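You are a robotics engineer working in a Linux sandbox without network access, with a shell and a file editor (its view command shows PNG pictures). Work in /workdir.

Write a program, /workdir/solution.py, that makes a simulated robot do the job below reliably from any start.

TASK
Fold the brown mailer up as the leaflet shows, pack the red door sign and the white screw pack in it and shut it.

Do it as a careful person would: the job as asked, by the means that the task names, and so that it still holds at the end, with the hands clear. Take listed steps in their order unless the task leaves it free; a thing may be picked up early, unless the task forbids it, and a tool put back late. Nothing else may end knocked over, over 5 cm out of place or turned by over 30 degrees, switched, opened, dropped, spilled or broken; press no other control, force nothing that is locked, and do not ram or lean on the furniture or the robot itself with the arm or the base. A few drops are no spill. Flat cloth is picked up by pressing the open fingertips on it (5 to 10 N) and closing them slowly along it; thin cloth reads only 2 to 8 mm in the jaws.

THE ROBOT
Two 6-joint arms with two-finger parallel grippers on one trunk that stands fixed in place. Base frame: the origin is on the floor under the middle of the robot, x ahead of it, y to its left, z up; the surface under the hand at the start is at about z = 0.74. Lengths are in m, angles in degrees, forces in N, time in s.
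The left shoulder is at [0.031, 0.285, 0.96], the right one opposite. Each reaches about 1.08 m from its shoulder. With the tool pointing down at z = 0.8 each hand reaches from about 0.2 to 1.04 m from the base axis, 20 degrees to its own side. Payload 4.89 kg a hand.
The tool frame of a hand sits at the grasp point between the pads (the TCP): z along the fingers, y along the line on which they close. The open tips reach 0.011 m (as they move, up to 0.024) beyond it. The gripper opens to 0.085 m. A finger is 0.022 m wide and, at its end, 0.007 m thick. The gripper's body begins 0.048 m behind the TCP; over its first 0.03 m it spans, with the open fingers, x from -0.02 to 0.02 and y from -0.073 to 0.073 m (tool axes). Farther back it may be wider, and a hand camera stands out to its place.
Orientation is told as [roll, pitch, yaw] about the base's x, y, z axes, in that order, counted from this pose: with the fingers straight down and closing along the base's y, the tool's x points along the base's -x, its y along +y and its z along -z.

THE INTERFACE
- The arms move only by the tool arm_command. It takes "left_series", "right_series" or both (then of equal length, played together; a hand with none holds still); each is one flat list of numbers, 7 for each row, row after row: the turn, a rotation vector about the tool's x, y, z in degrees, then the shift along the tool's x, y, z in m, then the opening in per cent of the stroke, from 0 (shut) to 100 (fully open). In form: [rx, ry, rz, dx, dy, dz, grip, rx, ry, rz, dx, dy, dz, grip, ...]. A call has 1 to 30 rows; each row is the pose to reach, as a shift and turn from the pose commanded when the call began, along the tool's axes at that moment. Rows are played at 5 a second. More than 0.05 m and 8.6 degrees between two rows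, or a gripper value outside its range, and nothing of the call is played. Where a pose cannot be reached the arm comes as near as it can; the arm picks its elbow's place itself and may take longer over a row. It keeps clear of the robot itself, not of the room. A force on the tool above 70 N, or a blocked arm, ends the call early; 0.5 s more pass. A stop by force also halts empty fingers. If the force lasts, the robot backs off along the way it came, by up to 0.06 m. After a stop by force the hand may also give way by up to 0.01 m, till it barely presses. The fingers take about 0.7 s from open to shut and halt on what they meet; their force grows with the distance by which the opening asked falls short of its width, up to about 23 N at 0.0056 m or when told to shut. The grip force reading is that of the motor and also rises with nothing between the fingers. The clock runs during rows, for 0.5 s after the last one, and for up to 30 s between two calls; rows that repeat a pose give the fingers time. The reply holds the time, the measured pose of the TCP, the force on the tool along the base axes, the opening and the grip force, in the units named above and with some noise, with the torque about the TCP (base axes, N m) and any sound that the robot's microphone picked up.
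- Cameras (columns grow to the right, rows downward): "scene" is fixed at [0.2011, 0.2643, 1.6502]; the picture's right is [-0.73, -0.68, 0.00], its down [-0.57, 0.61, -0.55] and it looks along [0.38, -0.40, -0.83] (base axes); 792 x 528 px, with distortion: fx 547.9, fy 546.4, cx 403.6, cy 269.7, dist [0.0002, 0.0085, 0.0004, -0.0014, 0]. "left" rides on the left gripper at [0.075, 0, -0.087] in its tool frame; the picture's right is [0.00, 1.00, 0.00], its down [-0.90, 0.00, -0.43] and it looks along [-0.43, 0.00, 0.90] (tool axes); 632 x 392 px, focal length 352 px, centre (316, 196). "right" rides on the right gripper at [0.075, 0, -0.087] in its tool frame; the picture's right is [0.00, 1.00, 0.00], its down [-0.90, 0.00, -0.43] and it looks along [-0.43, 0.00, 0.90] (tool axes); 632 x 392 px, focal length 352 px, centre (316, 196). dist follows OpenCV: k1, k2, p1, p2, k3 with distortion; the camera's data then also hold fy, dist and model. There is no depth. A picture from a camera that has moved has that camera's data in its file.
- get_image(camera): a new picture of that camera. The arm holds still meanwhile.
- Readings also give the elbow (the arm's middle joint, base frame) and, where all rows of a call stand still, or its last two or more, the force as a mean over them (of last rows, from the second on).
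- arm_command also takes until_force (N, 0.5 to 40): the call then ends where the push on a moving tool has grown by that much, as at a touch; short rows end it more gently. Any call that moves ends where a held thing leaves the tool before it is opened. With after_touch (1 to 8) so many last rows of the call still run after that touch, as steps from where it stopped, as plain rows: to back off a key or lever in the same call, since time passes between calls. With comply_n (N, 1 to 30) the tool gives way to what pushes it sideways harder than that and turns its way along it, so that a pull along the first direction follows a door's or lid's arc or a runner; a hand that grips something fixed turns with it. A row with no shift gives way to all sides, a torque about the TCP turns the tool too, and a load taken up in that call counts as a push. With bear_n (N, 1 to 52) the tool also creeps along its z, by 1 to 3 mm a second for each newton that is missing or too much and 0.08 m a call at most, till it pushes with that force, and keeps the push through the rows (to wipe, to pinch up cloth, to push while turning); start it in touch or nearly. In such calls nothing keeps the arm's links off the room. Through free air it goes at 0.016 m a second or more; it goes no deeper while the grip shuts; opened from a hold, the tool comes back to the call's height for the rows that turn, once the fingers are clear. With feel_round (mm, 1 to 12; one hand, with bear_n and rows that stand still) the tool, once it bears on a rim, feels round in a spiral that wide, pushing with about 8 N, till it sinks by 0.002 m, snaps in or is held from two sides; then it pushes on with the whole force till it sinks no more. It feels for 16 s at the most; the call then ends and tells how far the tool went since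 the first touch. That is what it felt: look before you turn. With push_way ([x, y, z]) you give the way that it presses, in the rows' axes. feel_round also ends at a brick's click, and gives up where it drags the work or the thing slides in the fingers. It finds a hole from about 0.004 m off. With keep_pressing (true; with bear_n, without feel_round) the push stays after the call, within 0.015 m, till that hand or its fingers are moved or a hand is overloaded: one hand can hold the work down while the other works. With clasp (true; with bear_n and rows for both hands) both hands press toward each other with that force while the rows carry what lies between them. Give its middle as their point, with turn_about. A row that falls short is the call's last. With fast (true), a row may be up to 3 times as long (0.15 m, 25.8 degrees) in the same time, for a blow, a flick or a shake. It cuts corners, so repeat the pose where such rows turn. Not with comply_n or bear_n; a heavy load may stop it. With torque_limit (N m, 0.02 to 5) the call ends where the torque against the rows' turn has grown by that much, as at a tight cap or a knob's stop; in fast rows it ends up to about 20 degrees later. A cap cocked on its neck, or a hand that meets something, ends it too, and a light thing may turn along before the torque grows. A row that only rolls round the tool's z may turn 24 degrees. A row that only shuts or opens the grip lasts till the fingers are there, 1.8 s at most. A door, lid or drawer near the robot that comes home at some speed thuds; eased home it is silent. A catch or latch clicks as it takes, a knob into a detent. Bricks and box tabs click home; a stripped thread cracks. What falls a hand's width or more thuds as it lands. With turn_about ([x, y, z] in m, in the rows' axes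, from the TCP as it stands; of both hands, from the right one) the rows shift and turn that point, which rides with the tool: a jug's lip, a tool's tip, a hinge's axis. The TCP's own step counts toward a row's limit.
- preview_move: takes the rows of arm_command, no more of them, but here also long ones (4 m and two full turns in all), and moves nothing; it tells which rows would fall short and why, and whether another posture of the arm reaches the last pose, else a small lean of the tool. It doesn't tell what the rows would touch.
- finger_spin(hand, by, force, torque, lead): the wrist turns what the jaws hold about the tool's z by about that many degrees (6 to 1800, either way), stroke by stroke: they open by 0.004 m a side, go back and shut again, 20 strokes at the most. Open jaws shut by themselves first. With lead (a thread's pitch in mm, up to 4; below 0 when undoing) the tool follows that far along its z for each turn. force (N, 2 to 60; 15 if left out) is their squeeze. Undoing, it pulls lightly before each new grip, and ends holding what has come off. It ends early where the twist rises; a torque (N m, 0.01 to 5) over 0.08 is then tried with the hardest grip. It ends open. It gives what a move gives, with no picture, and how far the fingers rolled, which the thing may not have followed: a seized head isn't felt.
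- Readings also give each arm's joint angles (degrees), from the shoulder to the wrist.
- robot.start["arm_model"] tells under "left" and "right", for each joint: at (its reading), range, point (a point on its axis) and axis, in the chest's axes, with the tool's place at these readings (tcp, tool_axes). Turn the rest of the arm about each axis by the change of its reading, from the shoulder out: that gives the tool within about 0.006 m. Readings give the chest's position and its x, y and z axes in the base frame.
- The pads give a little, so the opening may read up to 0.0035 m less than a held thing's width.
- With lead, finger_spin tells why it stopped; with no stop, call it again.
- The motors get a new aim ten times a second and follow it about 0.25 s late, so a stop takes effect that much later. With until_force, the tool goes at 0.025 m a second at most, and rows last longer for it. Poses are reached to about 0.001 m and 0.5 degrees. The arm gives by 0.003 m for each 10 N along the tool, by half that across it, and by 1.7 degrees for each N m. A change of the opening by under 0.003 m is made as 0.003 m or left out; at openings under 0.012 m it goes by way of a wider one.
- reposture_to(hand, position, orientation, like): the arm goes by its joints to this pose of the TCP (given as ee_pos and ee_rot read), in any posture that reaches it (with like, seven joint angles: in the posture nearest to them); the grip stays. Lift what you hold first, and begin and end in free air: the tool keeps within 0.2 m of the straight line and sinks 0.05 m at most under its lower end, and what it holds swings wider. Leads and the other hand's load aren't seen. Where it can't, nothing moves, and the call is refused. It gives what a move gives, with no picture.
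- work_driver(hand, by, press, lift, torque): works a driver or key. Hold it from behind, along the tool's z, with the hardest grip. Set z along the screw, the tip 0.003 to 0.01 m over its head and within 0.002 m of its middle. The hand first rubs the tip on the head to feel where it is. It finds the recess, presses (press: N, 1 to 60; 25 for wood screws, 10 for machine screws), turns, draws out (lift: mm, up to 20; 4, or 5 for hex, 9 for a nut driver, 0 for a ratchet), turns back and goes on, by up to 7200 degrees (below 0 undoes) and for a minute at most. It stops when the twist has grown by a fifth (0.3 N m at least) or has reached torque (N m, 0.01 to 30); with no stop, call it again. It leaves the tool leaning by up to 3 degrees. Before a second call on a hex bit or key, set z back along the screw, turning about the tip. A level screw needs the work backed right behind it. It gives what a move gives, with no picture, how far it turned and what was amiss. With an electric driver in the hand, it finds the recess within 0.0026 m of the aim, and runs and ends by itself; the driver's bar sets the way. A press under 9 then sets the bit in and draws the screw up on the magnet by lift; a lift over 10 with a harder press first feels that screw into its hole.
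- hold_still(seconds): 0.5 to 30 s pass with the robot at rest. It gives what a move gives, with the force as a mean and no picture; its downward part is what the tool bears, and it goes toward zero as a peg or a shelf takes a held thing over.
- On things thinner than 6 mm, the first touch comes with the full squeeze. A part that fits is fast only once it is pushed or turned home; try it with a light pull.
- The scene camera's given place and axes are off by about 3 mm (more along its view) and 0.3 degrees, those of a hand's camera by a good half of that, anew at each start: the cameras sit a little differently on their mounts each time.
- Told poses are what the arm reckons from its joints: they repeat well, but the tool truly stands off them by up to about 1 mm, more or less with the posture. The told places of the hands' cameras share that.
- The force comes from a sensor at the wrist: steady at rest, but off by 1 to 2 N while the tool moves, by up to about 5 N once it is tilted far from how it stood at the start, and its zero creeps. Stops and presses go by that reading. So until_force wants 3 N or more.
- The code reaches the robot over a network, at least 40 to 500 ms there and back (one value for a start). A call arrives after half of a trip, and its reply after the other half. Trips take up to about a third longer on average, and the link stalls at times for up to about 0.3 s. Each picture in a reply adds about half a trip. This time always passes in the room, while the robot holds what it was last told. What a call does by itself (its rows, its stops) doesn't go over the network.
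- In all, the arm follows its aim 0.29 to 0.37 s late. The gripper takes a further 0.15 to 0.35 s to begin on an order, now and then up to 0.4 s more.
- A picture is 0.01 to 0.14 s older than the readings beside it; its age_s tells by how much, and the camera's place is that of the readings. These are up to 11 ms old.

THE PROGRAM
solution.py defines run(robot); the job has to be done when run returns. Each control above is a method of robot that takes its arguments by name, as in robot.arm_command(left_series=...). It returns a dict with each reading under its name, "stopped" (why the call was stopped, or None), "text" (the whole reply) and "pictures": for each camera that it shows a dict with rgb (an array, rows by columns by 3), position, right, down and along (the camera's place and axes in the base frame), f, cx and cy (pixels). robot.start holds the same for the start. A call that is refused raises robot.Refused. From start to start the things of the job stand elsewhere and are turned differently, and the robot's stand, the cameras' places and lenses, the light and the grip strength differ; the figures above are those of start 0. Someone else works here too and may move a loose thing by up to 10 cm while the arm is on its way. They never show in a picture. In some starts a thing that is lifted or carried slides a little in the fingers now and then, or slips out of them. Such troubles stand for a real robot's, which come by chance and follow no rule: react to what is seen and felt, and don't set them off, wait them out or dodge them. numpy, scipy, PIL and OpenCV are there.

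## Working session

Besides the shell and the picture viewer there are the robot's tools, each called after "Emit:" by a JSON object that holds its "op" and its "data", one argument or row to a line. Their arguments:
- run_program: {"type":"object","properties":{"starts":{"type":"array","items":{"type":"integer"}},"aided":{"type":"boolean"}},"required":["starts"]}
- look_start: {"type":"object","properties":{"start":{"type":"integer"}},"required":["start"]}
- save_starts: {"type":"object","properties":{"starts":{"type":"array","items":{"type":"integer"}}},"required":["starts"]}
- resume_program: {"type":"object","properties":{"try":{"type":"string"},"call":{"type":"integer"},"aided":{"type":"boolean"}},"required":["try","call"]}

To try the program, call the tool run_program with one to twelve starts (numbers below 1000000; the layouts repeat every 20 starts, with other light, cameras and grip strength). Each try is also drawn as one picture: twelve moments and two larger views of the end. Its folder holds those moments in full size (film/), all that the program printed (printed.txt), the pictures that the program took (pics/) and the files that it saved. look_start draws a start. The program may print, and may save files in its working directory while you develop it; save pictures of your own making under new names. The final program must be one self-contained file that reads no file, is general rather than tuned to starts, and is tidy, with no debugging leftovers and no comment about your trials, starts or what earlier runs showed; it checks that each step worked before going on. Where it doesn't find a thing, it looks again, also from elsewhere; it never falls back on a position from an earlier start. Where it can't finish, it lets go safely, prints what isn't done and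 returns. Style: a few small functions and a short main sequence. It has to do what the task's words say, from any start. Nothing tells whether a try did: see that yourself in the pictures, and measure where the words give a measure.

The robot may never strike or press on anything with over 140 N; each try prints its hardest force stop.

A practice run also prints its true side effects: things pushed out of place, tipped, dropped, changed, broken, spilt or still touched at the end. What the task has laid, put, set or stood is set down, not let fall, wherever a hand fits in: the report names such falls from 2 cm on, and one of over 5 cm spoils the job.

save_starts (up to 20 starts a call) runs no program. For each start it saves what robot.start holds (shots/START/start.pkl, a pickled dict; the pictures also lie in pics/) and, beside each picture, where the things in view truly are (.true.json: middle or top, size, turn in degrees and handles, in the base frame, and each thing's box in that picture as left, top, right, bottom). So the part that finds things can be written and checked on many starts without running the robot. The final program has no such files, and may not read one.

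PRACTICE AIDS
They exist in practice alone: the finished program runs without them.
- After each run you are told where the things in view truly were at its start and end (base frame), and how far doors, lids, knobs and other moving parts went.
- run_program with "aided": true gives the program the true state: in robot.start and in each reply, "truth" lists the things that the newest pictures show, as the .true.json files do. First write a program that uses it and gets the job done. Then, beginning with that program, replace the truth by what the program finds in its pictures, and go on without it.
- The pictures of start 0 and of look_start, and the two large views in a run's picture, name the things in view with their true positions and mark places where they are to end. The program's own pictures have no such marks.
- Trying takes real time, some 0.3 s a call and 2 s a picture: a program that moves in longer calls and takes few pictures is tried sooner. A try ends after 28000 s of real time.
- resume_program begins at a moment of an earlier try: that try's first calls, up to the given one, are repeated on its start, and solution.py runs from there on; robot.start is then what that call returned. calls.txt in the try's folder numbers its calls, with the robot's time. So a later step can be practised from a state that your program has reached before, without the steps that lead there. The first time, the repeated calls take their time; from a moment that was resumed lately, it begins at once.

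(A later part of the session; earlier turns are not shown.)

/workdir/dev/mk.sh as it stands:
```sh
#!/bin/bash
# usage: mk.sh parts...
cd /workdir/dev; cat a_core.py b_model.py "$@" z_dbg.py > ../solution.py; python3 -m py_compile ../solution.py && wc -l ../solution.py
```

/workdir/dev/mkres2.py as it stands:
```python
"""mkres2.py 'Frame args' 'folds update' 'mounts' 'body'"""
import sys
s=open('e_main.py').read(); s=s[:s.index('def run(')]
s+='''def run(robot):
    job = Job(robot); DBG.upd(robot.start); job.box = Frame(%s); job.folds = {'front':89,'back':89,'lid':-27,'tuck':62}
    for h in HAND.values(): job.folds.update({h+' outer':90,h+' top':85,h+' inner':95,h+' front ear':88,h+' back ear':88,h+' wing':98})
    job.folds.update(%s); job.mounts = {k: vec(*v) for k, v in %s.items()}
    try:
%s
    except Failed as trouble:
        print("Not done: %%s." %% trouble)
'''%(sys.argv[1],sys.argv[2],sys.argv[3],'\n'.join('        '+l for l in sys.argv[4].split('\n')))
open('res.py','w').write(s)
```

Emit:
{"op": "resume_program", "data": {
  "try": "054_start106",
  "call": 278,
  "aided": true
}}

```text
start 106: the program ran to its end; ended at 769 s after 13 calls; force stops 0; side effects: none; picture: runs/055_start106/film.png
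truly, at the start (base frame, m): brown mailer middle [0.456, -0.108, 0.741], turned -104.0 degrees; red door sign middle [0.478, 0.334, 0.748], turned -125.0 degrees; brown mailer inside top [0.46, -0.109, 0.743], turned -104.0 degrees; white screw pack middle [0.494, -0.407, 0.748], turned -86.0 degrees; brown mailer left inner wall middle [0.503, 0.079, 0.741], turned to 0.0 degrees (shut 90.0, open 0.0); brown mailer left wall top middle [0.495, 0.048, 0.741], turned to 0.0 degrees (shut 90.0, open 0.0); brown mailer right back ear middle [0.511, -0.247, 0.741], turned to 0.0 degrees (shut 90.0, open 0.0); brown mailer left back ear middle [0.57, -0.012, 0.741], turned to 0.0 degrees (shut 90.0, open 0.0); brown mailer right lid wing middle [0.601, -0.256, 0.741], turned to 0.0 degrees (shut 90.0, open 0.0); brown mailer left outer wall middle [0.487, 0.016, 0.741], turned to -0.0 degrees (shut 90.0, open 0.0); brown mailer left lid wing middle [0.654, -0.045, 0.741], turned to 0.0 degrees (shut 90.0, open 0.0); brown mailer right wall top middle [0.417, -0.264, 0.741], turned to 0.0 degrees (shut 90.0, open 0.0); brown mailer right inner wall middle [0.409, -0.296, 0.741], turned to 0.0 degrees (shut 90.0, open 0.0); brown mailer right outer wall middle [0.425, -0.232, 0.741], turned to -0.0 degrees (shut 90.0, open 0.0); brown mailer lid middle [0.626, -0.15, 0.741], turned to -0.0 degrees (shut 90.0, open 0.0); brown mailer back wall middle [0.542, -0.129, 0.741], turned to -0.0 degrees (shut 90.0, open 0.0)
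truly, at the end (base frame, m): brown mailer left wall top middle [0.534, 0.043, 0.801], turned to 81.4 degrees (shut 90.0, open 0.0); brown mailer right wall top middle [0.536, -0.148, 0.801], turned to 83.4 degrees (shut 90.0, open 0.0); brown mailer left lid wing middle [0.535, 0.033, 0.776], turned to 93.8 degrees (shut 90.0, open 0.0); brown mailer right lid wing middle [0.536, -0.137, 0.776], turned to 94.8 degrees (shut 90.0, open 0.0); brown mailer left outer wall middle [0.534, 0.046, 0.771], turned to 89.6 degrees (shut 90.0, open 0.0); brown mailer right outer wall middle [0.536, -0.151, 0.771], turned to 89.6 degrees (shut 90.0, open 0.0); brown mailer left inner wall middle [0.534, 0.039, 0.773], turned to 97.8 degrees (shut 90.0, open 0.0); brown mailer right inner wall middle [0.536, -0.144, 0.772], turned to 95.8 degrees (shut 90.0, open 0.0); brown mailer lid middle [0.536, -0.052, 0.798], turned to 91.1 degrees (shut 90.0, open 0.0); brown mailer back wall middle [0.594, -0.052, 0.771], turned to 91.1 degrees (shut 90.0, open 0.0); brown mailer front wall middle [0.476, -0.053, 0.771], turned to 89.2 degrees (shut 90.0, open 0.0); brown mailer tuck flap middle [0.479, -0.053, 0.77], turned to 88.4 degrees (shut 90.0, open 0.0)
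truly, parts that move: brown mailer left inner wall turns from 90 (shut) to 0 (open) degrees: 0 at the start, 0 to 134.9 on the way, 97.8 at the end; brown mailer left wall top turns from 90 (shut) to 0 (open) degrees: 0 at the start, -1.2 to 82 on the way, 81.4 at the end; brown mailer right back ear turns from 90 (shut) to 0 (open) degrees: 0 at the start, -12.5 to 146.1 on the way, 89.5 at the end; brown mailer left back ear turns from 90 (shut) to 0 (open) degrees: 0 at the start, -12.5 to 144.4 on the way, 89.5 at the end; brown mailer right lid wing turns from 90 (shut) to 0 (open) degrees: 0 at the start, 0 to 160.5 on the way, 94.8 at the end; brown mailer left outer wall turns from 90 (shut) to 0 (open) degrees: -0 at the start, -0.1 to 90.5 on the way, 89.6 at the end; brown mailer left lid wing turns from 90 (shut) to 0 (open) degrees: 0 at the start, 0 to 159.3 on the way, 93.8 at the end; brown mailer right wall top turns from 90 (shut) to 0 (open) degrees: 0 at the start, -1.2 to 85.5 on the way, 83.4 at the end
```

```bash
cd /workdir/runs; cat 055_start106/log.txt | cut -c1-250; cat 055_start106/calls.txt | tail -15; echo; grep -h -A7 "== shut" 053_start*/log.txt 046_start*/log.txt | grep -v "^--\|hold\|==\|look\|box" | cut -c1-200
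```

```text
start t726 L[-185.2,21.4,305.5] F[1.5,-0.9,0.3] g0.0 R[183.7,17.5,305.5] F[-0.5,-0.7,0.2] g0.0 | d[0.8,1.1] -0.0 lbe=90 li=98 lo=90 lt=82 lw=94 lid=-26 rbe=90 ri=96 ro=90 rt=83 rw=95 tuck=63
hold t732 L[-185.3,20.7,305.9] F[1.8,-0.7,0.5] g0.0 R[101.8,-15.2,59.5] F[0.0,-10.3,38.6] g0.0 | d[0.8,1.1] -0.0 back=90 front=90 rfe=90
lid48 t746 L[29.6,-21.9,112.5] F[1.3,-1.9,2.6] g40.4 R[102.0,-13.8,59.3] F[0.3,-6.3,36.4] g0.0 | d[0.8,2.1] -0.0 back=91 lid=47 ro=90 tuck=104
lid68 t749 L[29.4,-35.0,82.5] F[-0.5,-2.8,1.5] g40.4 R[102.0,-13.6,59.3] F[0.3,-5.9,36.2] g0.0 | d[0.8,2.1] -0.0 lid=66
lid94 t752 L[29.7,-52.4,57.9] F[1.6,-0.8,4.6] g61.6 R[102.2,-13.4,59.2] F[0.8,-5.4,35.8] g0.0 | d[0.8,2.1] -0.0 lfe=90 lid=91 tuck=88
1:look t767 | d[0.5,1.1] 0.1 ro=90
   box [533.9 -51.9] -89.5 back=92 front=90 lid=90 tuck=90
277 725.0 s get_image
278 725.6 s get_image
279 729.6 s arm_command
280 731.8 s arm_command
281 736.3 s arm_command
282 744.0 s arm_command
283 745.6 s arm_command
284 748.6 s arm_command
285 751.9 s arm_command
286 757.8 s hold_still
287 761.0 s arm_command
288 763.0 s arm_command
289 767.1 s arm_command
290 767.5 s get_image
291 768.2 s get_image

lid48 t676 L[30.4,-20.2,112.5] F[0.7,-1.0,3.2] g38.9 R[103.1,-14.1,59.1] F[1.6,-5.6,35.5] g0.0 | d[0.7,1.1] 0.5 back=91 lid=46 tuck=109
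lid68 t679 L[30.4,-33.9,80.7] F[0.8,-1.9,3.5] g39.3 R[103.1,-14.0,59.1] F[1.9,-5.1,35.3] g0.0 | d[0.7,1.1] 0.5 lid=67 tuck=108
lid94 t682 L[30.4,-51.7,58.1] F[-0.5,0.3,6.0] g61.9 R[103.1,-13.7,58.9] F[1.4,-3.9,34.4] g0.0 | d[0.7,1.1] 0.5 lid=91 tuck=88
   ! ['stopped in row 30 (left hand): the held thing left the tool; the commanded pose is now the measured one']
lid48 t692 L[29.8,-21.4,111.9] F[-1.9,-1.3,3.6] g41.2 R[102.8,-13.6,57.9] F[1.0,-5.5,33.2] g0.0 | d[-1.2,1.5] -0.3 lid=46 tuck=106
lid68 t696 L[30.1,-34.0,80.3] F[-0.4,0.5,1.5] g41.2 R[103.3,-13.5,57.8] F[1.4,-4.9,33.7] g0.0 | d[-1.2,1.7] -0.0 lid=67
lid94 t700 L[30.4,-51.4,58.1] F[-1.9,0.7,7.7] g59.9 R[103.3,-13.2,57.6] F[1.2,-4.2,32.3] g0.0 | d[-1.2,1.7] -0.0 lid=91 tuck=88
lid48 t655 L[29.8,-21.7,113.0] F[1.3,-2.4,2.8] g40.5 R[103.7,-14.0,57.6] F[1.7,-2.3,29.1] g0.0 | d[-1.2,0.3] -0.0 lid=46 tuck=106
lid68 t658 L[29.8,-34.8,81.3] F[1.0,-3.7,1.9] g41.1 R[103.5,-14.1,57.4] F[1.7,-2.0,29.0] g0.0 | d[-1.5,0.3] 0.5 lid=66
lid94 t661 L[29.9,-52.8,58.2] F[-0.6,-0.2,3.8] g61.5 R[103.6,-14.0,57.3] F[2.0,-1.8,28.4] g0.0 | d[-1.5,0.3] 0.5 lid=91 tuck=88
lid48 t618 L[29.9,-21.8,113.5] F[0.6,-1.5,3.0] g40.1 R[103.1,-14.2,57.8] F[0.4,-6.0,31.1] g0.0 | d[-0.6,-0.6] 0.2 back=91 lid=46 ro=90 tuck=108
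lid68 t621 L[29.6,-34.8,82.0] F[0.6,-2.7,2.3] g40.9 R[103.6,-14.1,57.7] F[0.2,-4.0,31.5] g0.0 | d[-0.6,-0.6] 0.2 lid=66
lid94 t624 L[29.5,-51.7,58.8] F[-1.8,0.1,6.3] g61.6 R[103.6,-14.0,57.5] F[0.9,-3.9,30.9] g0.0 | d[-0.6,-0.6] 0.2 lid=91 tuck=88
lid48 t661 L[30.0,-21.1,112.7] F[1.5,-3.5,3.2] g40.5 R[102.4,-13.9,58.8] F[3.4,-5.5,31.3] g0.0 | d[0.6,-0.5] -0.1 back=91 lid=46 tuck=109
lid68 t664 L[29.8,-34.2,81.7] F[1.4,-3.9,1.5] g40.5 R[102.5,-13.8,58.8] F[3.3,-5.0,31.4] g0.0 | d[0.3,-0.4] 0.1 lid=66
lid94 t667 L[29.8,-51.9,58.3] F[-0.9,-0.8,5.3] g61.5 R[102.7,-13.5,58.7] F[4.1,-4.4,31.1] g0.0 | d[0.3,-0.4] 0.1 lid=91 tuck=88
   ! ['stopped in row 30 (left hand): the held thing left the tool; the commanded pose is now the measured one']
lid48 t665 L[29.9,-21.1,111.8] F[-1.3,-3.0,3.1] g40.8 R[103.5,-12.5,57.7] F[2.1,1.2,32.1] g0.0 | d[-0.2,1.7] 0.4 lid=47 ro=90 rt=85 tuck=106
lid68 t667 L[30.1,-34.0,80.7] F[2.3,-2.1,0.9] g41.2 R[103.6,-12.5,57.6] F[2.1,1.1,32.3] g0.0 | d[-0.2,1.7] 0.4 lid=67 tuck=105
lid94 t670 L[30.2,-51.1,58.3] F[-1.7,0.8,6.3] g61.6 R[103.7,-12.6,57.6] F[3.3,0.6,33.3] g0.0 | d[-0.2,1.7] 0.4 lid=91 tuck=88
lid48 t654 L[30.3,-22.1,112.8] F[0.9,-2.2,3.3] g39.8 R[103.0,-13.9,58.2] F[0.2,-4.2,31.5] g0.0 | d[-0.1,0.2] 0.3 back=91 lid=48 ro=90 tuck=106
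lid68 t657 L[30.4,-35.3,82.1] F[0.6,-3.6,3.4] g39.8 R[103.1,-13.8,58.1] F[0.3,-3.8,31.6] g0.0 | d[-0.1,0.2] 0.3 lid=68 tuck=105
lid94 t660 L[30.2,-52.3,58.4] F[0.4,-1.1,4.9] g60.8 R[103.3,-13.6,58.0] F[0.8,-3.5,31.1] g0.0 | d[-0.1,0.2] 0.3 lid=91 tuck=88
lid48 t647 L[30.1,-21.6,112.3] F[0.8,-1.9,2.4] g40.5 R[104.0,-12.6,58.3] F[3.6,-4.3,30.4] g0.0 | d[2.0,0.8] 0.2 back=91 lid=47 tuck=108
lid68 t650 L[29.6,-34.3,81.0] F[-0.6,-2.9,1.4] g40.8 R[103.8,-12.5,58.3] F[3.4,-3.8,30.0] g0.0 | d[2.0,0.8] 0.2 lid=66
lid94 t653 L[30.2,-51.8,58.3] F[-0.8,-0.1,6.5] g61.5 R[103.9,-12.4,58.2] F[3.3,-3.5,29.8] g0.0 | d[1.7,0.9] -0.0 lid=91 tuck=88
lid48 t666 L[30.2,-21.7,112.9] F[-1.3,-2.7,3.6] g40.5 R[103.0,-14.9,57.6] F[0.7,-4.4,28.4] g0.0 | d[-0.8,0.5] 0.3 lid=47 ro=90 tuck=106
lid68 t669 L[30.1,-35.2,81.8] F[-1.0,-4.6,4.2] g40.5 R[103.0,-14.7,57.6] F[0.2,-4.3,28.7] g0.0 | d[-0.8,0.6] 0.6 lid=68 tuck=105
lid94 t672 L[30.0,-51.6,58.5] F[-1.0,-0.2,5.1] g60.3 R[103.1,-14.5,57.5] F[0.4,-3.8,28.0] g0.0 | d[-0.8,0.6] 0.6 lid=91 tuck=88
lid48 t662 L[30.3,-21.0,112.9] F[-0.1,-2.3,2.3] g40.9 R[103.8,-13.5,58.0] F[3.9,-3.6,32.4] g0.0 | d[0.1,0.3] -0.0 back=91 lid=47 tuck=108
lid68 t665 L[30.4,-34.3,81.8] F[1.6,-1.8,1.1] g41.2 R[103.8,-13.4,58.0] F[3.3,-3.2,32.5] g0.0 | d[0.1,0.9] -0.2 lid=66
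lid94 t668 L[30.5,-51.7,58.4] F[-0.3,0.4,5.6] g60.8 R[104.0,-13.2,57.9] F[3.7,-3.0,32.2] g0.0 | d[-0.2,0.8] -0.0 lid=91 tuck=88
   ! ['stopped in row 30 (left hand): the held thing left the tool; the commanded pose is now the measured one']
lid48 t668 L[29.9,-21.6,111.6] F[1.6,-5.0,5.4] g40.7 R[103.6,-13.0,58.4] F[3.5,-0.5,35.9] g0.0 | d[0.7,2.5] 0.4 back=91 lid=47 tuck=104
lid68 t671 L[29.8,-33.6,81.2] F[2.3,-5.9,5.3] g40.7 R[103.6,-13.0,58.4] F[3.3,-0.4,35.8] g0.0 | d[0.7,2.5] 0.4 lid=67 tuck=105
lid94 t674 L[30.2,-52.1,58.1] F[-0.5,-0.6,5.8] g62.0 R[103.7,-13.0,58.3] F[3.7,-0.0,35.6] g0.0 | d[0.7,2.5] 0.4 lid=91 tuck=88
lid48 t606 L[30.1,-21.6,112.6] F[0.4,-2.1,3.9] g40.3 R[103.5,-13.7,58.6] F[3.2,-4.5,31.7] g0.0 | d[1.0,0.5] 0.1 lid=46 tuck=106
lid68 t609 L[30.3,-35.0,82.0] F[0.2,-2.7,4.1] g41.2 R[103.4,-13.6,58.6] F[2.8,-4.3,31.4] g0.0 | d[0.5,0.6] -0.2 lid=66 tuck=105
lid94 t613 L[30.8,-52.3,58.4] F[-1.2,-0.5,6.1] g59.6 R[103.5,-13.5,58.5] F[3.1,-3.9,31.2] g0.0 | d[0.5,0.7] 0.1 lid=91 tuck=88
lid48 t663 L[30.0,-21.6,112.5] F[0.3,-3.0,3.7] g40.0 R[103.4,-14.3,58.8] F[0.7,-2.9,32.8] g0.0 | d[1.3,1.8] 0.0 back=91 lid=47 ro=90 tuck=105
lid68 t666 L[30.1,-34.7,81.8] F[-0.3,-4.0,3.5] g40.0 R[103.4,-14.2,58.5] F[1.4,-3.1,33.0] g0.0 | d[1.0,1.7] 0.3 lid=67
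lid94 t669 L[30.0,-52.2,58.1] F[0.3,-1.2,3.6] g61.6 R[103.5,-14.1,58.5] F[1.8,-2.8,33.1] g0.0 | d[1.0,1.7] 0.3 lid=91 tuck=88
   ! ['stopped in row 30 (left hand): the held thing left the tool; the commanded pose is now the measured one']
   ! ['stopped in row 6 (left hand): the held thing left the tool; the commanded pose is now the measured one']
lid48 t605 L[29.8,-20.6,112.3] F[-0.2,-2.3,3.7] g40.8 R[103.3,-12.6,58.4] F[0.4,-5.6,37.2] g0.0 | d[-1.0,1.3] 0.4 back=91 lid=47 tuck=106
lid68 t608 L[30.0,-33.8,80.4] F[-0.5,-1.7,4.2] g40.8 R[103.3,-12.5,58.4] F[0.6,-4.8,36.7] g0.0 | d[-1.0,2.2] 0.1 lid=68 tuck=105
lid94 t611 L[29.7,-51.7,58.4] F[-0.0,-0.1,6.2] g62.0 R[103.3,-12.2,58.3] F[0.5,-4.3,36.1] g0.0 | d[-1.0,2.3] 0.3 lid=91 tuck=88
lid48 t633 L[30.0,-20.6,112.7] F[0.5,-3.6,3.2] g40.5 R[103.1,-14.4,58.4] F[1.5,-5.3,32.7] g0.0 | d[0.2,0.2] 0.0 back=91 lid=46 tuck=109
lid68 t635 L[29.6,-33.5,81.6] F[1.3,-5.1,2.4] g40.8 R[103.2,-14.2,58.4] F[1.5,-4.9,32.5] g0.0 | d[0.2,0.2] 0.0 lt=84 lid=66
lid94 t638 L[30.2,-50.5,58.4] F[-1.0,0.2,5.5] g61.3 R[103.4,-14.1,58.3] F[2.1,-4.7,32.3] g0.0 | d[0.2,0.2] 0.0 lid=91 tuck=88
   ! ['stopped in row 30 (left hand): the held thing left the tool; the commanded pose is now the measured one']
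lid48 t594 L[29.9,-21.1,112.0] F[-0.4,-1.8,4.2] g40.9 R[104.0,-12.6,57.9] F[3.5,-3.5,34.4] g0.0 | d[0.9,2.7] -0.2 back=91 lid=46 ri=97 rt=82 tuck=105
lid68 t597 L[29.7,-33.5,81.1] F[1.2,-0.6,3.5] g41.2 R[104.0,-12.4,57.9] F[3.1,-3.1,34.5] g0.0 | d[0.6,2.7] -0.2 lid=66 tuck=106
lid94 t600 L[29.9,-51.3,57.9] F[-1.0,0.2,6.3] g61.2 R[104.1,-12.3,57.8] F[3.7,-2.9,33.7] g0.0 | d[0.4,2.6] 0.1 lid=91 tuck=88
lid48 t654 L[29.9,-22.0,112.9] F[1.1,-2.3,2.1] g40.5 R[102.8,-14.0,59.1] F[1.7,-4.0,34.5] g0.0 | d[-0.4,-1.4] 0.0 back=91 lid=46 tuck=108
lid68 t656 L[29.5,-35.2,82.3] F[0.6,-3.5,1.2] g41.1 R[102.8,-13.8,59.1] F[1.6,-2.9,33.9] g0.0 | d[-0.4,-0.5] -0.3 lid=66
lid94 t659 L[29.9,-52.6,58.9] F[-0.3,-0.1,6.3] g61.5 R[103.1,-13.6,59.0] F[1.6,-1.4,33.5] g0.0 | d[-0.4,-0.5] -0.3 lid=91 tuck=88
```

```bash
cd /workdir/dev; M106='{1: [1.32, -0.05, 2.93, -0.01, -0.04, 0.09], -1: [-0.37, -0.81, 1.3, -0.05, 0.11, 0.06]}'
python3 mkres2.py '532.9,-51.9,740,-89.45' "front=90.7,back=89.2,lid=-22.8,tuck=60.4" "$M106" "DBG.show('start',job); DBG.log(robot.start['text'][:1500])
arms, box, side = job.arms, job.box, -1
robot.get_image(camera='scene'); job.view(-1); job.view(1); DBG.show('seen',job)
def by_lid(lid, lean=0, gap=60, off=MID):
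    return box.pose(side, on_lid(lid, vec(-30, off, 81.4)), attitude(0, lean, 0), gap, (0, -gap / 2))
def by_both(lid, tuck):
    return by_lid(lid, 90 - lid - tuck / 2, 2 * (33 * cos(tuck / 2) + MID * sin(tuck / 2)))
for k,p in enumerate([by_both(48,110), by_both(53,110), by_both(58, 110), by_both(61,110), by_both(64, 110), by_both(68.5, 110), by_lid(70, -25, 55), by_lid(76, -10), by_lid(83), by_lid(88), by_lid(94)]):
    arms.go(side, p, step=5); job.view(-1); job.view(1); DBG.show('p%d'%k,job)"; ./mk.sh c_vision.py d_steps.py res.py
```

```text
959 ../solution.py
```

Emit:
{"op": "resume_program", "data": {
  "try": "054_start106",
  "call": 283,
  "aided": true
}}

```text
start 106: the program ran to its end; ended at 781 s after 36 calls; force stops 0; side effects: mailer lid is still touched; mailer right side is still touched; mailer right roll is still touched; picture: runs/056_start106/film.png
truly, at the start (base frame, m): brown mailer middle [0.456, -0.108, 0.741], turned -104.0 degrees; red door sign middle [0.478, 0.334, 0.748], turned -125.0 degrees; brown mailer inside top [0.46, -0.109, 0.743], turned -104.0 degrees; white screw pack middle [0.494, -0.407, 0.748], turned -86.0 degrees; brown mailer left inner wall middle [0.503, 0.079, 0.741], turned to 0.0 degrees (shut 90.0, open 0.0); brown mailer left wall top middle [0.495, 0.048, 0.741], turned to 0.0 degrees (shut 90.0, open 0.0); brown mailer right back ear middle [0.511, -0.247, 0.741], turned to 0.0 degrees (shut 90.0, open 0.0); brown mailer left back ear middle [0.57, -0.012, 0.741], turned to 0.0 degrees (shut 90.0, open 0.0); brown mailer right lid wing middle [0.601, -0.256, 0.741], turned to 0.0 degrees (shut 90.0, open 0.0); brown mailer left outer wall middle [0.487, 0.016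, 0.741], turned to -0.0 degrees (shut 90.0, open 0.0); brown mailer left lid wing middle [0.654, -0.045, 0.741], turned to 0.0 degrees (shut 90.0, open 0.0); brown mailer right wall top middle [0.417, -0.264, 0.741], turned to 0.0 degrees (shut 90.0, open 0.0); brown mailer right inner wall middle [0.409, -0.296, 0.741], turned to 0.0 degrees (shut 90.0, open 0.0); brown mailer right outer wall middle [0.425, -0.232, 0.741], turned to -0.0 degrees (shut 90.0, open 0.0); brown mailer lid middle [0.626, -0.15, 0.741], turned to -0.0 degrees (shut 90.0, open 0.0); brown mailer back wall middle [0.542, -0.129, 0.741], turned to -0.0 degrees (shut 90.0, open 0.0)
truly, at the end (base frame, m): brown mailer middle [0.539, -0.052, 0.741], turned -89.0 degrees; brown mailer right wall top middle [0.54, -0.147, 0.801], turned to 83.4 degrees (shut 90.0, open 0.0); brown mailer tuck flap middle [0.462, -0.053, 0.787], turned to 44.2 degrees (shut 90.0, open 0.0); brown mailer right lid wing middle [0.538, -0.138, 0.781], turned to 94.8 degrees (shut 90.0, open 0.0); brown mailer right outer wall middle [0.54, -0.15, 0.771], turned to 90.4 degrees (shut 90.0, open 0.0); brown mailer right inner wall middle [0.54, -0.143, 0.772], turned to 95.9 degrees (shut 90.0, open 0.0); brown mailer front wall middle [0.48, -0.053, 0.771], turned to 90.8 degrees (shut 90.0, open 0.0); brown mailer lid middle [0.539, -0.052, 0.803], turned to 86.5 degrees (shut 90.0, open 0.0); brown mailer back wall middle [0.597, -0.052, 0.771], turned to 91.3 degrees (shut 90.0, open 0.0); mailer leaflet middle [0.945, -0.104, 0.873], turned -93.0 degrees
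truly, parts that move: brown mailer left inner wall turns from 90 (shut) to 0 (open) degrees: 0 at the start, 0 to 97.8 on the way, 97.8 at the end; brown mailer left wall top turns from 90 (shut) to 0 (open) degrees: 0 at the start, 0 to 81.5 on the way, 81.4 at the end; brown mailer right back ear turns from 90 (shut) to 0 (open) degrees: 0 at the start, 0 to 89.8 on the way, 89.8 at the end; brown mailer left back ear turns from 90 (shut) to 0 (open) degrees: 0 at the start, 0 to 89.5 on the way, 89.5 at the end; brown mailer right lid wing turns from 90 (shut) to 0 (open) degrees: 0 at the start, 0 to 94.9 on the way, 94.8 at the end; brown mailer left outer wall turns from 90 (shut) to 0 (open) degrees: -0 at the start, -0 to 89.6 on the way, 89.6 at the end; brown mailer left lid wing turns from 90 (shut) to 0 (open) degrees: 0 at the start, 0 to 93.8 on the way, 93.8 at the end; brown mailer right wall top turns from 90 (shut) to 0 (open) degrees: 0 at the start, 0 to 83.4 on the way, 83.4 at the end
```

```bash
cd /workdir/runs; cat 056_start106/log.txt | cut -c1-250; ls 056_start106/pics | head -20
```

```text
start t748 L[29.3,-21.1,111.7] F[0.8,-2.9,2.8] g40.4 R[102.2,-12.9,58.9] F[0.5,-3.3,36.0] g0.0 | d[0.8,5.2] 0.3 back=91 front=90 lt=81 lw=94 lid=48 rbe=90 rfe=90 ri=96 ro=90 rt=83 rw=95 tuck=100
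clock: 747.8
left_ee_pos: [0.5072, -0.0814, 0.8732]
left_ee_rot: [12.9, -0.1, -89.4]
left_force: [-2.9, -0.8, 2.8]
left_mean force: [-2.68, -0.51, 2.79]
left_torque: [0.08, 0.07, 0.04]
left_width: 0.0404
left_gripper_force: 1.1
left_joint angles: [39.7, 30.0, 0.0, 97.1, 137.1, 98.2, -50.4]
left_elbow: [0.2191, 0.279, 1.3279]
right_ee_pos: [0.5208, -0.1649, 0.8202]
right_ee_rot: [-1.0, -26.5, 91.0]
right_force: [-3.3, -0.5, 36.0]
right_mean force: [-2.81, -0.37, 36.0]
right_torque: [0.47, -0.06, 0.03]
right_width: 0.0
right_gripper_force: 27.8
right_joint angles: [1.6, 19.9, 0.0, 126.3, 147.6, 63.5, -88.7]
right_elbow: [0.2039, -0.4089, 1.36]
left joints allow a turn about the tool's z of: [120.0, -220.0]
right joints allow a turn about the tool's z of: [260.0, -80.0]
chest position: [-0.0007, 0.0003, 0.96]
chest axes: [[1.0, 0.0, 0.0008], [0.0, 1.0, -0.0002], [-0.0008, 0.0002, 1.0]]
seen t748 L[29.3,-21.1,111.7] F[0.8,-2.9,2.8] g40.4 R[102.2,-12.9,58.9] F[0.5,-3.3,36.0] g0.0 | d[0.8,5.2] 0.3 
p0 t751 L[29.3,-20.2,110.6] F[-1.8,-3.0,2.5] g40.4 R[102.4,-12.8,58.9] F[0.8,-2.4,35.6] g0.0 | d[0.8,5.2] 0.3 tuck=102
p1 t754 L[29.3,-24.3,103.5] F[1.0,-1.9,2.1] g40.0 R[102.4,-12.7,58.9] F[0.5,-2.2,35.8] g0.0 | d[0.8,6.1] -0.0 lid=54 tuck=101
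p2 t756 L[29.9,-27.8,96.7] F[0.1,-1.7,1.6] g40.4 R[102.3,-12.5,58.8] F[0.8,-2.1,35.9] g0.0 | d[0.8,6.1] -0.0 lid=58
p3 t759 L[30.0,-29.5,91.7] F[-0.3,-2.4,1.5] g40.4 R[102.4,-12.4,58.8] F[0.7,-1.7,35.6] g0.0 | d[0.8,6.1] -0.0 lid=61 tuck=100
p4 t762 L[29.9,-30.5,88.8] F[-0.5,-2.2,6.9] g40.8 R[102.4,-12.4,58.8] F[0.7,-1.7,34.3] g0.0 | d[0.8,6.1] -0.0 lid=63
p5 t765 L[30.0,-31.4,87.5] F[-3.1,0.0,16.0] g44.4 R[102.5,-12.4,58.7] F[1.0,-1.6,34.9] g0.0 | d[0.8,6.1] -0.0 front=91 lid=62 tuck=103
p6 t768 L[30.0,-38.5,84.7] F[-0.6,1.7,15.9] g57.2 R[102.7,-12.4,58.7] F[1.4,-1.1,33.4] g0.0 | d[0.8,6.1] -0.0 back=90 front=86 lid=64 tuck=96
p7 t771 L[29.6,-47.9,75.4] F[0.4,1.1,1.5] g60.8 R[102.8,-12.5,58.7] F[2.0,-1.9,35.4] g0.0 | d[0.8,6.1] -0.0 back=91 front=89 lid=75 tuck=63
p8 t774 L[30.2,-51.0,71.7] F[1.0,0.9,2.4] g60.8 R[102.8,-12.5,58.7] F[2.3,-1.8,35.3] g0.0 | d[0.8,6.1] -0.0 lid=82
p9 t777 L[30.0,-51.1,65.9] F[0.5,-0.3,6.4] g60.8 R[102.9,-12.5,58.7] F[2.6,-1.5,34.9] g0.0 | d[0.8,6.1] -0.0 front=90 lid=85 tuck=53
p10 t780 L[30.2,-47.9,62.3] F[-1.1,4.6,15.3] g62.8 R[102.9,-12.5,58.5] F[3.0,-2.0,34.5] g0.0 | d[0.8,6.1] -0.0 front=91 lid=86 tuck=44
335_scene.json
335_scene.png
336_left.json
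336_left.png
337_right.json
337_right.png
339_left.json
339_left.png
340_right.json
340_right.png
342_left.json
342_left.png
343_right.json
343_right.png
345_left.json
345_left.png
346_right.json
346_right.png
348_left.json
348_left.png
```

```bash
cd /workdir/dev; M106='{1: [1.32, -0.05, 2.93, -0.01, -0.04, 0.09], -1: [-0.37, -0.81, 1.3, -0.05, 0.11, 0.06]}'
python3 mkres2.py '532.9,-51.9,740,-89.45' "front=90.7,back=89.2,lid=-22.8,tuck=60.4" "$M106" "arms, box, side = job.arms, job.box, -1
B=[0]
def by_tuck(lid, tuck, off):
    return box.pose(side, on_tuck(lid, tuck, -30, 33, off), attitude(0, lid / 2, 0), 49, (0, 24.5))
def by_lid(lid, lean=0, gap=60, off=MID):
    return box.pose(side, on_lid(lid, vec(-30, off, 81.4))+(0,B[0],0), attitude(0, lean, 0), gap, (0, -gap / 2))
def by_both(lid, tuck):
    return by_lid(lid, 90 - lid - tuck / 2, 2 * (33 * cos(tuck / 2) + MID * sin(tuck / 2)))
def show(t): job.view(-1); DBG.last={}; DBG.seen=[n for n in DBG.seen if n in('lid','tuck','back','front','left wing','right wing','brown mailer')]; DBG.show(t,job)
with wall_held(job, -side, 38):
    show('held')
    arms.go(side, box.pose(side, (30, 40, 260), attitude(0, -15, 0), 49), by_tuck(-30, 62, 50), by_tuck(-34, 62, 20)); show('in')
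    for k,p in enumerate([by_tuck(-25, 62, 12), by_tuck(-5, 66, 6), by_tuck(10, 76, 3), by_both(22, 90), by_both(35, 90), by_both(45, 90)]):
        arms.go(side,p,step=8); show('a%d'%k)
    for b,t in ((0,110),(3,110),(0,120),(3,120),(6,110),(6,120),(9,110)):
        B[0]=b
        arms.go(side,*[by_both(48,t)]*4,step=8); show('48 b%d t%d'%(b,t))
        arms.go(side,by_both(58,t),*[by_both(63,t)]*2,step=5); show('63 b%d t%d'%(b,t))
        arms.go(side,by_both(56,t),by_both(48,t),step=5)
    arms.go(side, arms.shifted(side,vec(0,0,80),60))"; ./mk.sh c_vision.py d_steps.py res.py
```

```text
970 ../solution.py
```

Emit:
{"op": "resume_program", "data": {
  "try": "054_start106",
  "call": 278,
  "aided": true
}}

```text
start 106: the program ran to its end; ended at 816 s after 55 calls; force stops 0; side effects: none; picture: runs/057_start106/film.png
truly, at the start (base frame, m): brown mailer middle [0.456, -0.108, 0.741], turned -104.0 degrees; red door sign middle [0.478, 0.334, 0.748], turned -125.0 degrees; brown mailer inside top [0.46, -0.109, 0.743], turned -104.0 degrees; white screw pack middle [0.494, -0.407, 0.748], turned -86.0 degrees; brown mailer left inner wall middle [0.503, 0.079, 0.741], turned to 0.0 degrees (shut 90.0, open 0.0); brown mailer left wall top middle [0.495, 0.048, 0.741], turned to 0.0 degrees (shut 90.0, open 0.0); brown mailer right back ear middle [0.511, -0.247, 0.741], turned to 0.0 degrees (shut 90.0, open 0.0); brown mailer left back ear middle [0.57, -0.012, 0.741], turned to 0.0 degrees (shut 90.0, open 0.0); brown mailer right lid wing middle [0.601, -0.256, 0.741], turned to 0.0 degrees (shut 90.0, open 0.0); brown mailer left outer wall middle [0.487, 0.016, 0.741], turned to -0.0 degrees (shut 90.0, open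 0.0); brown mailer left lid wing middle [0.654, -0.045, 0.741], turned to 0.0 degrees (shut 90.0, open 0.0); brown mailer right wall top middle [0.417, -0.264, 0.741], turned to 0.0 degrees (shut 90.0, open 0.0); brown mailer right inner wall middle [0.409, -0.296, 0.741], turned to 0.0 degrees (shut 90.0, open 0.0); brown mailer right outer wall middle [0.425, -0.232, 0.741], turned to -0.0 degrees (shut 90.0, open 0.0); brown mailer lid middle [0.626, -0.15, 0.741], turned to -0.0 degrees (shut 90.0, open 0.0); brown mailer back wall middle [0.542, -0.129, 0.741], turned to -0.0 degrees (shut 90.0, open 0.0)
truly, at the end (base frame, m): brown mailer middle [0.538, -0.052, 0.741], turned -90.0 degrees; red door sign middle [0.566, -0.052, 0.751], turned -93.0 degrees; brown mailer inside top [0.542, -0.052, 0.743], turned -90.0 degrees; white screw pack middle [0.514, -0.051, 0.751], turned -91.0 degrees; brown mailer tuck flap middle [0.504, -0.052, 0.886], turned to 68.9 degrees (shut 90.0, open 0.0); brown mailer right lid wing middle [0.545, -0.137, 0.835], turned to 94.8 degrees (shut 90.0, open 0.0); brown mailer right wall top middle [0.537, -0.147, 0.801], turned to 83.2 degrees (shut 90.0, open 0.0); brown mailer lid middle [0.564, -0.052, 0.847], turned to 37.0 degrees (shut 90.0, open 0.0); brown mailer right outer wall middle [0.537, -0.15, 0.771], turned to 89.6 degrees (shut 90.0, open 0.0); brown mailer right inner wall middle [0.537, -0.143, 0.772], turned to 96.0 degrees (shut 90.0, open 0.0); brown mailer left lid wing middle [0.546, 0.034, 0.835], turned to 93.8 degrees (shut 90.0, open 0.0); brown mailer front wall middle [0.479, -0.051, 0.771], turned to 89.7 degrees (shut 90.0, open 0.0); brown mailer back wall middle [0.597, -0.052, 0.771],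 turned to 89.4 degrees (shut 90.0, open 0.0); mailer leaflet middle [0.945, -0.104, 0.873], turned -93.0 degrees
truly, parts that move: brown mailer left inner wall turns from 90 (shut) to 0 (open) degrees: 0 at the start, 0 to 98.1 on the way, 98.1 at the end; brown mailer left wall top turns from 90 (shut) to 0 (open) degrees: 0 at the start, 0 to 81.5 on the way, 81.1 at the end; brown mailer right back ear turns from 90 (shut) to 0 (open) degrees: 0 at the start, 0 to 89.5 on the way, 89.5 at the end; brown mailer left back ear turns from 90 (shut) to 0 (open) degrees: 0 at the start, 0 to 89.5 on the way, 89.5 at the end; brown mailer right lid wing turns from 90 (shut) to 0 (open) degrees: 0 at the start, 0 to 94.9 on the way, 94.8 at the end; brown mailer left outer wall turns from 90 (shut) to 0 (open) degrees: -0 at the start, -0 to 89.6 on the way, 89.6 at the end; brown mailer left lid wing turns from 90 (shut) to 0 (open) degrees: 0 at the start, 0 to 93.8 on the way, 93.8 at the end; brown mailer right wall top turns from 90 (shut) to 0 (open) degrees: 0 at the start, 0 to 83.4 on the way, 83.2 at the end
```

```bash
cd /workdir/runs; cat 057_start106/log.txt | cut -c1-220
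```

```text
hold t732 L[-185.2,20.5,305.9] F[1.7,-0.9,0.5] g0.0 R[101.9,-15.1,59.7] F[0.1,-9.9,38.7] g0.0 | d[0.8,1.1] -0.0 back=90 front=90 li=98 lt=82 lid=-26 rbe=90 rfe=90 ri=96 ro=90 rt=83 rw=95 tuck=63
held t732 L[-185.2,20.5,305.9] F[1.7,-0.9,0.5] g0.0 R[101.9,-15.1,59.7] F[0.1,-9.9,38.7] g0.0 | d[0.8,1.1] -0.0 back=90 front=90 lid=-26 rw=95 tuck=63
in t737 L[28.9,147.6,201.2] F[-0.0,-0.2,0.0] g49.6 R[102.2,-14.6,59.6] F[0.3,-8.4,37.4] g0.0 | d[0.8,1.1] -0.0 back=90 front=90 lw=94 lid=-25 rw=95 tuck=63
a0 t740 L[29.8,120.8,202.7] F[0.2,0.1,0.0] g49.6 R[102.1,-14.0,59.6] F[0.5,-8.1,38.2] g0.0 | d[0.8,2.1] -0.0 back=90 front=90 lw=94 lid=-25 rw=95 tuck=63
a1 t743 L[29.9,67.2,196.4] F[1.0,0.8,0.6] g49.6 R[102.0,-13.7,59.5] F[0.4,-7.5,37.4] g0.0 | d[0.8,2.1] -0.0 back=91 front=90 lw=94 lid=-6 rw=95 tuck=65
a2 t746 L[29.6,30.7,176.2] F[0.8,0.2,1.4] g49.6 R[102.1,-13.6,59.5] F[0.1,-6.8,36.5] g0.0 | d[0.8,2.1] -0.0 back=91 front=90 lw=94 lid=9 rw=95 tuck=74
a3 t749 L[29.5,7.1,146.2] F[2.5,-0.8,3.7] g49.6 R[102.1,-13.5,59.2] F[-0.1,-6.3,36.0] g0.0 | d[0.8,2.1] -0.0 back=91 front=90 lw=94 lid=20 rw=95 tuck=87
a4 t751 L[29.3,-10.2,132.5] F[0.6,1.4,1.8] g50.0 R[102.1,-13.4,59.2] F[0.7,-5.9,36.6] g0.0 | d[0.8,2.1] -0.0 back=91 front=90 lw=94 lid=33 rw=95 tuck=88
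a5 t754 L[29.5,-22.0,119.3] F[1.4,0.9,2.1] g50.0 R[102.1,-13.3,59.1] F[0.5,-5.3,36.3] g0.0 | d[0.8,2.1] -0.0 back=91 front=90 lw=94 lid=43 rw=95 tuck=87
48 b0 t110 t756 L[29.3,-21.1,111.6] F[0.3,-2.0,2.4] g40.0 R[102.1,-13.1,59.1] F[0.4,-5.2,36.0] g0.0 | d[0.8,2.1] -0.0 back=91 front=90 lw=94 lid=47 rw=95 tuck=105
63 b0 t110 t760 L[29.2,-31.3,89.4] F[-1.2,-2.4,1.8] g40.4 R[102.1,-12.9,59.1] F[0.3,-4.8,35.7] g0.0 | d[0.8,2.1] -0.0 back=91 front=90 lw=94 lid=61 rw=95 tuck=105
48 b3 t110 t764 L[29.2,-17.7,111.8] F[0.1,-3.7,1.9] g40.4 R[102.1,-12.8,59.2] F[0.2,-4.1,35.2] g0.0 | d[0.8,3.1] -0.0 back=90 front=90 lw=94 lid=48 rw=95 tuck=107
63 b3 t110 t768 L[29.6,-28.3,89.4] F[0.7,-2.4,1.2] g40.4 R[102.1,-12.6,59.1] F[-0.2,-3.5,34.8] g0.0 | d[0.8,3.1] -0.0 back=90 front=90 lw=94 lid=62 rw=95 tuck=107
48 b0 t120 t772 L[29.8,-17.5,110.3] F[0.7,-0.8,0.8] g35.6 R[102.3,-12.4,59.0] F[0.4,-2.9,34.2] g0.0 | d[0.8,3.1] -0.0 back=90 front=90 lw=94 lid=48 rw=95 tuck=114
63 b0 t120 t776 L[29.4,-28.4,88.9] F[-2.0,-1.9,1.3] g35.6 R[102.4,-12.4,58.9] F[0.9,-2.5,34.2] g0.0 | d[0.8,3.1] -0.0 back=91 front=90 lw=94 lid=63 rw=95 tuck=114
   ! ['stopped in row 4 (left hand): the held thing left the tool; the commanded pose is now the measured one']
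48 b3 t120 t782 L[29.3,-15.4,110.6] F[-1.7,-2.8,1.3] g35.2 R[103.1,-11.0,58.8] F[0.3,3.1,35.2] g0.0 | d[0.8,5.1] -0.1 back=90 front=90 lw=94 lid=49 rw=95 tuck=114
63 b3 t120 t785 L[29.9,-25.6,89.5] F[-2.5,-2.5,1.4] g35.2 R[103.2,-11.1,58.7] F[0.4,2.7,35.0] g0.0 | d[0.8,5.1] -0.1 back=90 front=90 lw=94 lid=63 rw=95 tuck=114
48 b6 t110 t790 L[29.7,-15.8,112.3] F[1.0,-3.0,1.7] g40.4 R[103.2,-11.5,58.4] F[0.5,2.4,34.6] g0.0 | d[0.8,5.1] -0.1 back=90 front=90 lw=94 lid=49 rw=95 tuck=106
63 b6 t110 t793 L[29.9,-25.6,89.8] F[0.9,-2.7,1.0] g40.4 R[103.2,-11.6,58.4] F[0.3,2.1,34.5] g0.0 | d[0.8,5.1] -0.1 back=90 front=90 lw=94 lid=64 rw=95 tuck=108
48 b6 t120 t798 L[29.7,-12.6,111.1] F[-0.4,-3.9,2.1] g36.0 R[103.2,-11.6,58.3] F[0.3,2.1,34.5] g0.0 | d[0.8,5.1] -0.1 back=89 front=90 lw=94 lid=49 rw=95 tuck=116
63 b6 t120 t801 L[30.5,-22.7,89.9] F[-0.5,-3.4,1.3] g36.0 R[103.2,-11.6,58.3] F[0.4,2.0,34.4] g0.0 | d[0.8,5.1] -0.1 back=89 front=90 lw=94 lid=63 rw=95 tuck=116
48 b9 t110 t806 L[30.1,-12.1,111.6] F[1.0,-2.8,1.4] g40.4 R[103.2,-11.7,58.2] F[0.4,1.9,34.1] g0.0 | d[0.5,5.1] -1.0 back=89 front=90 lw=94 lid=48 rw=95 tuck=111
63 b9 t110 t809 L[30.2,-22.8,89.5] F[-0.6,-2.7,1.5] g40.0 R[103.3,-11.8,58.2] F[0.6,1.6,33.2] g0.0 | d[0.5,5.1] -1.0 back=89 front=90 lw=94 lid=62 rw=95 tuck=112
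```

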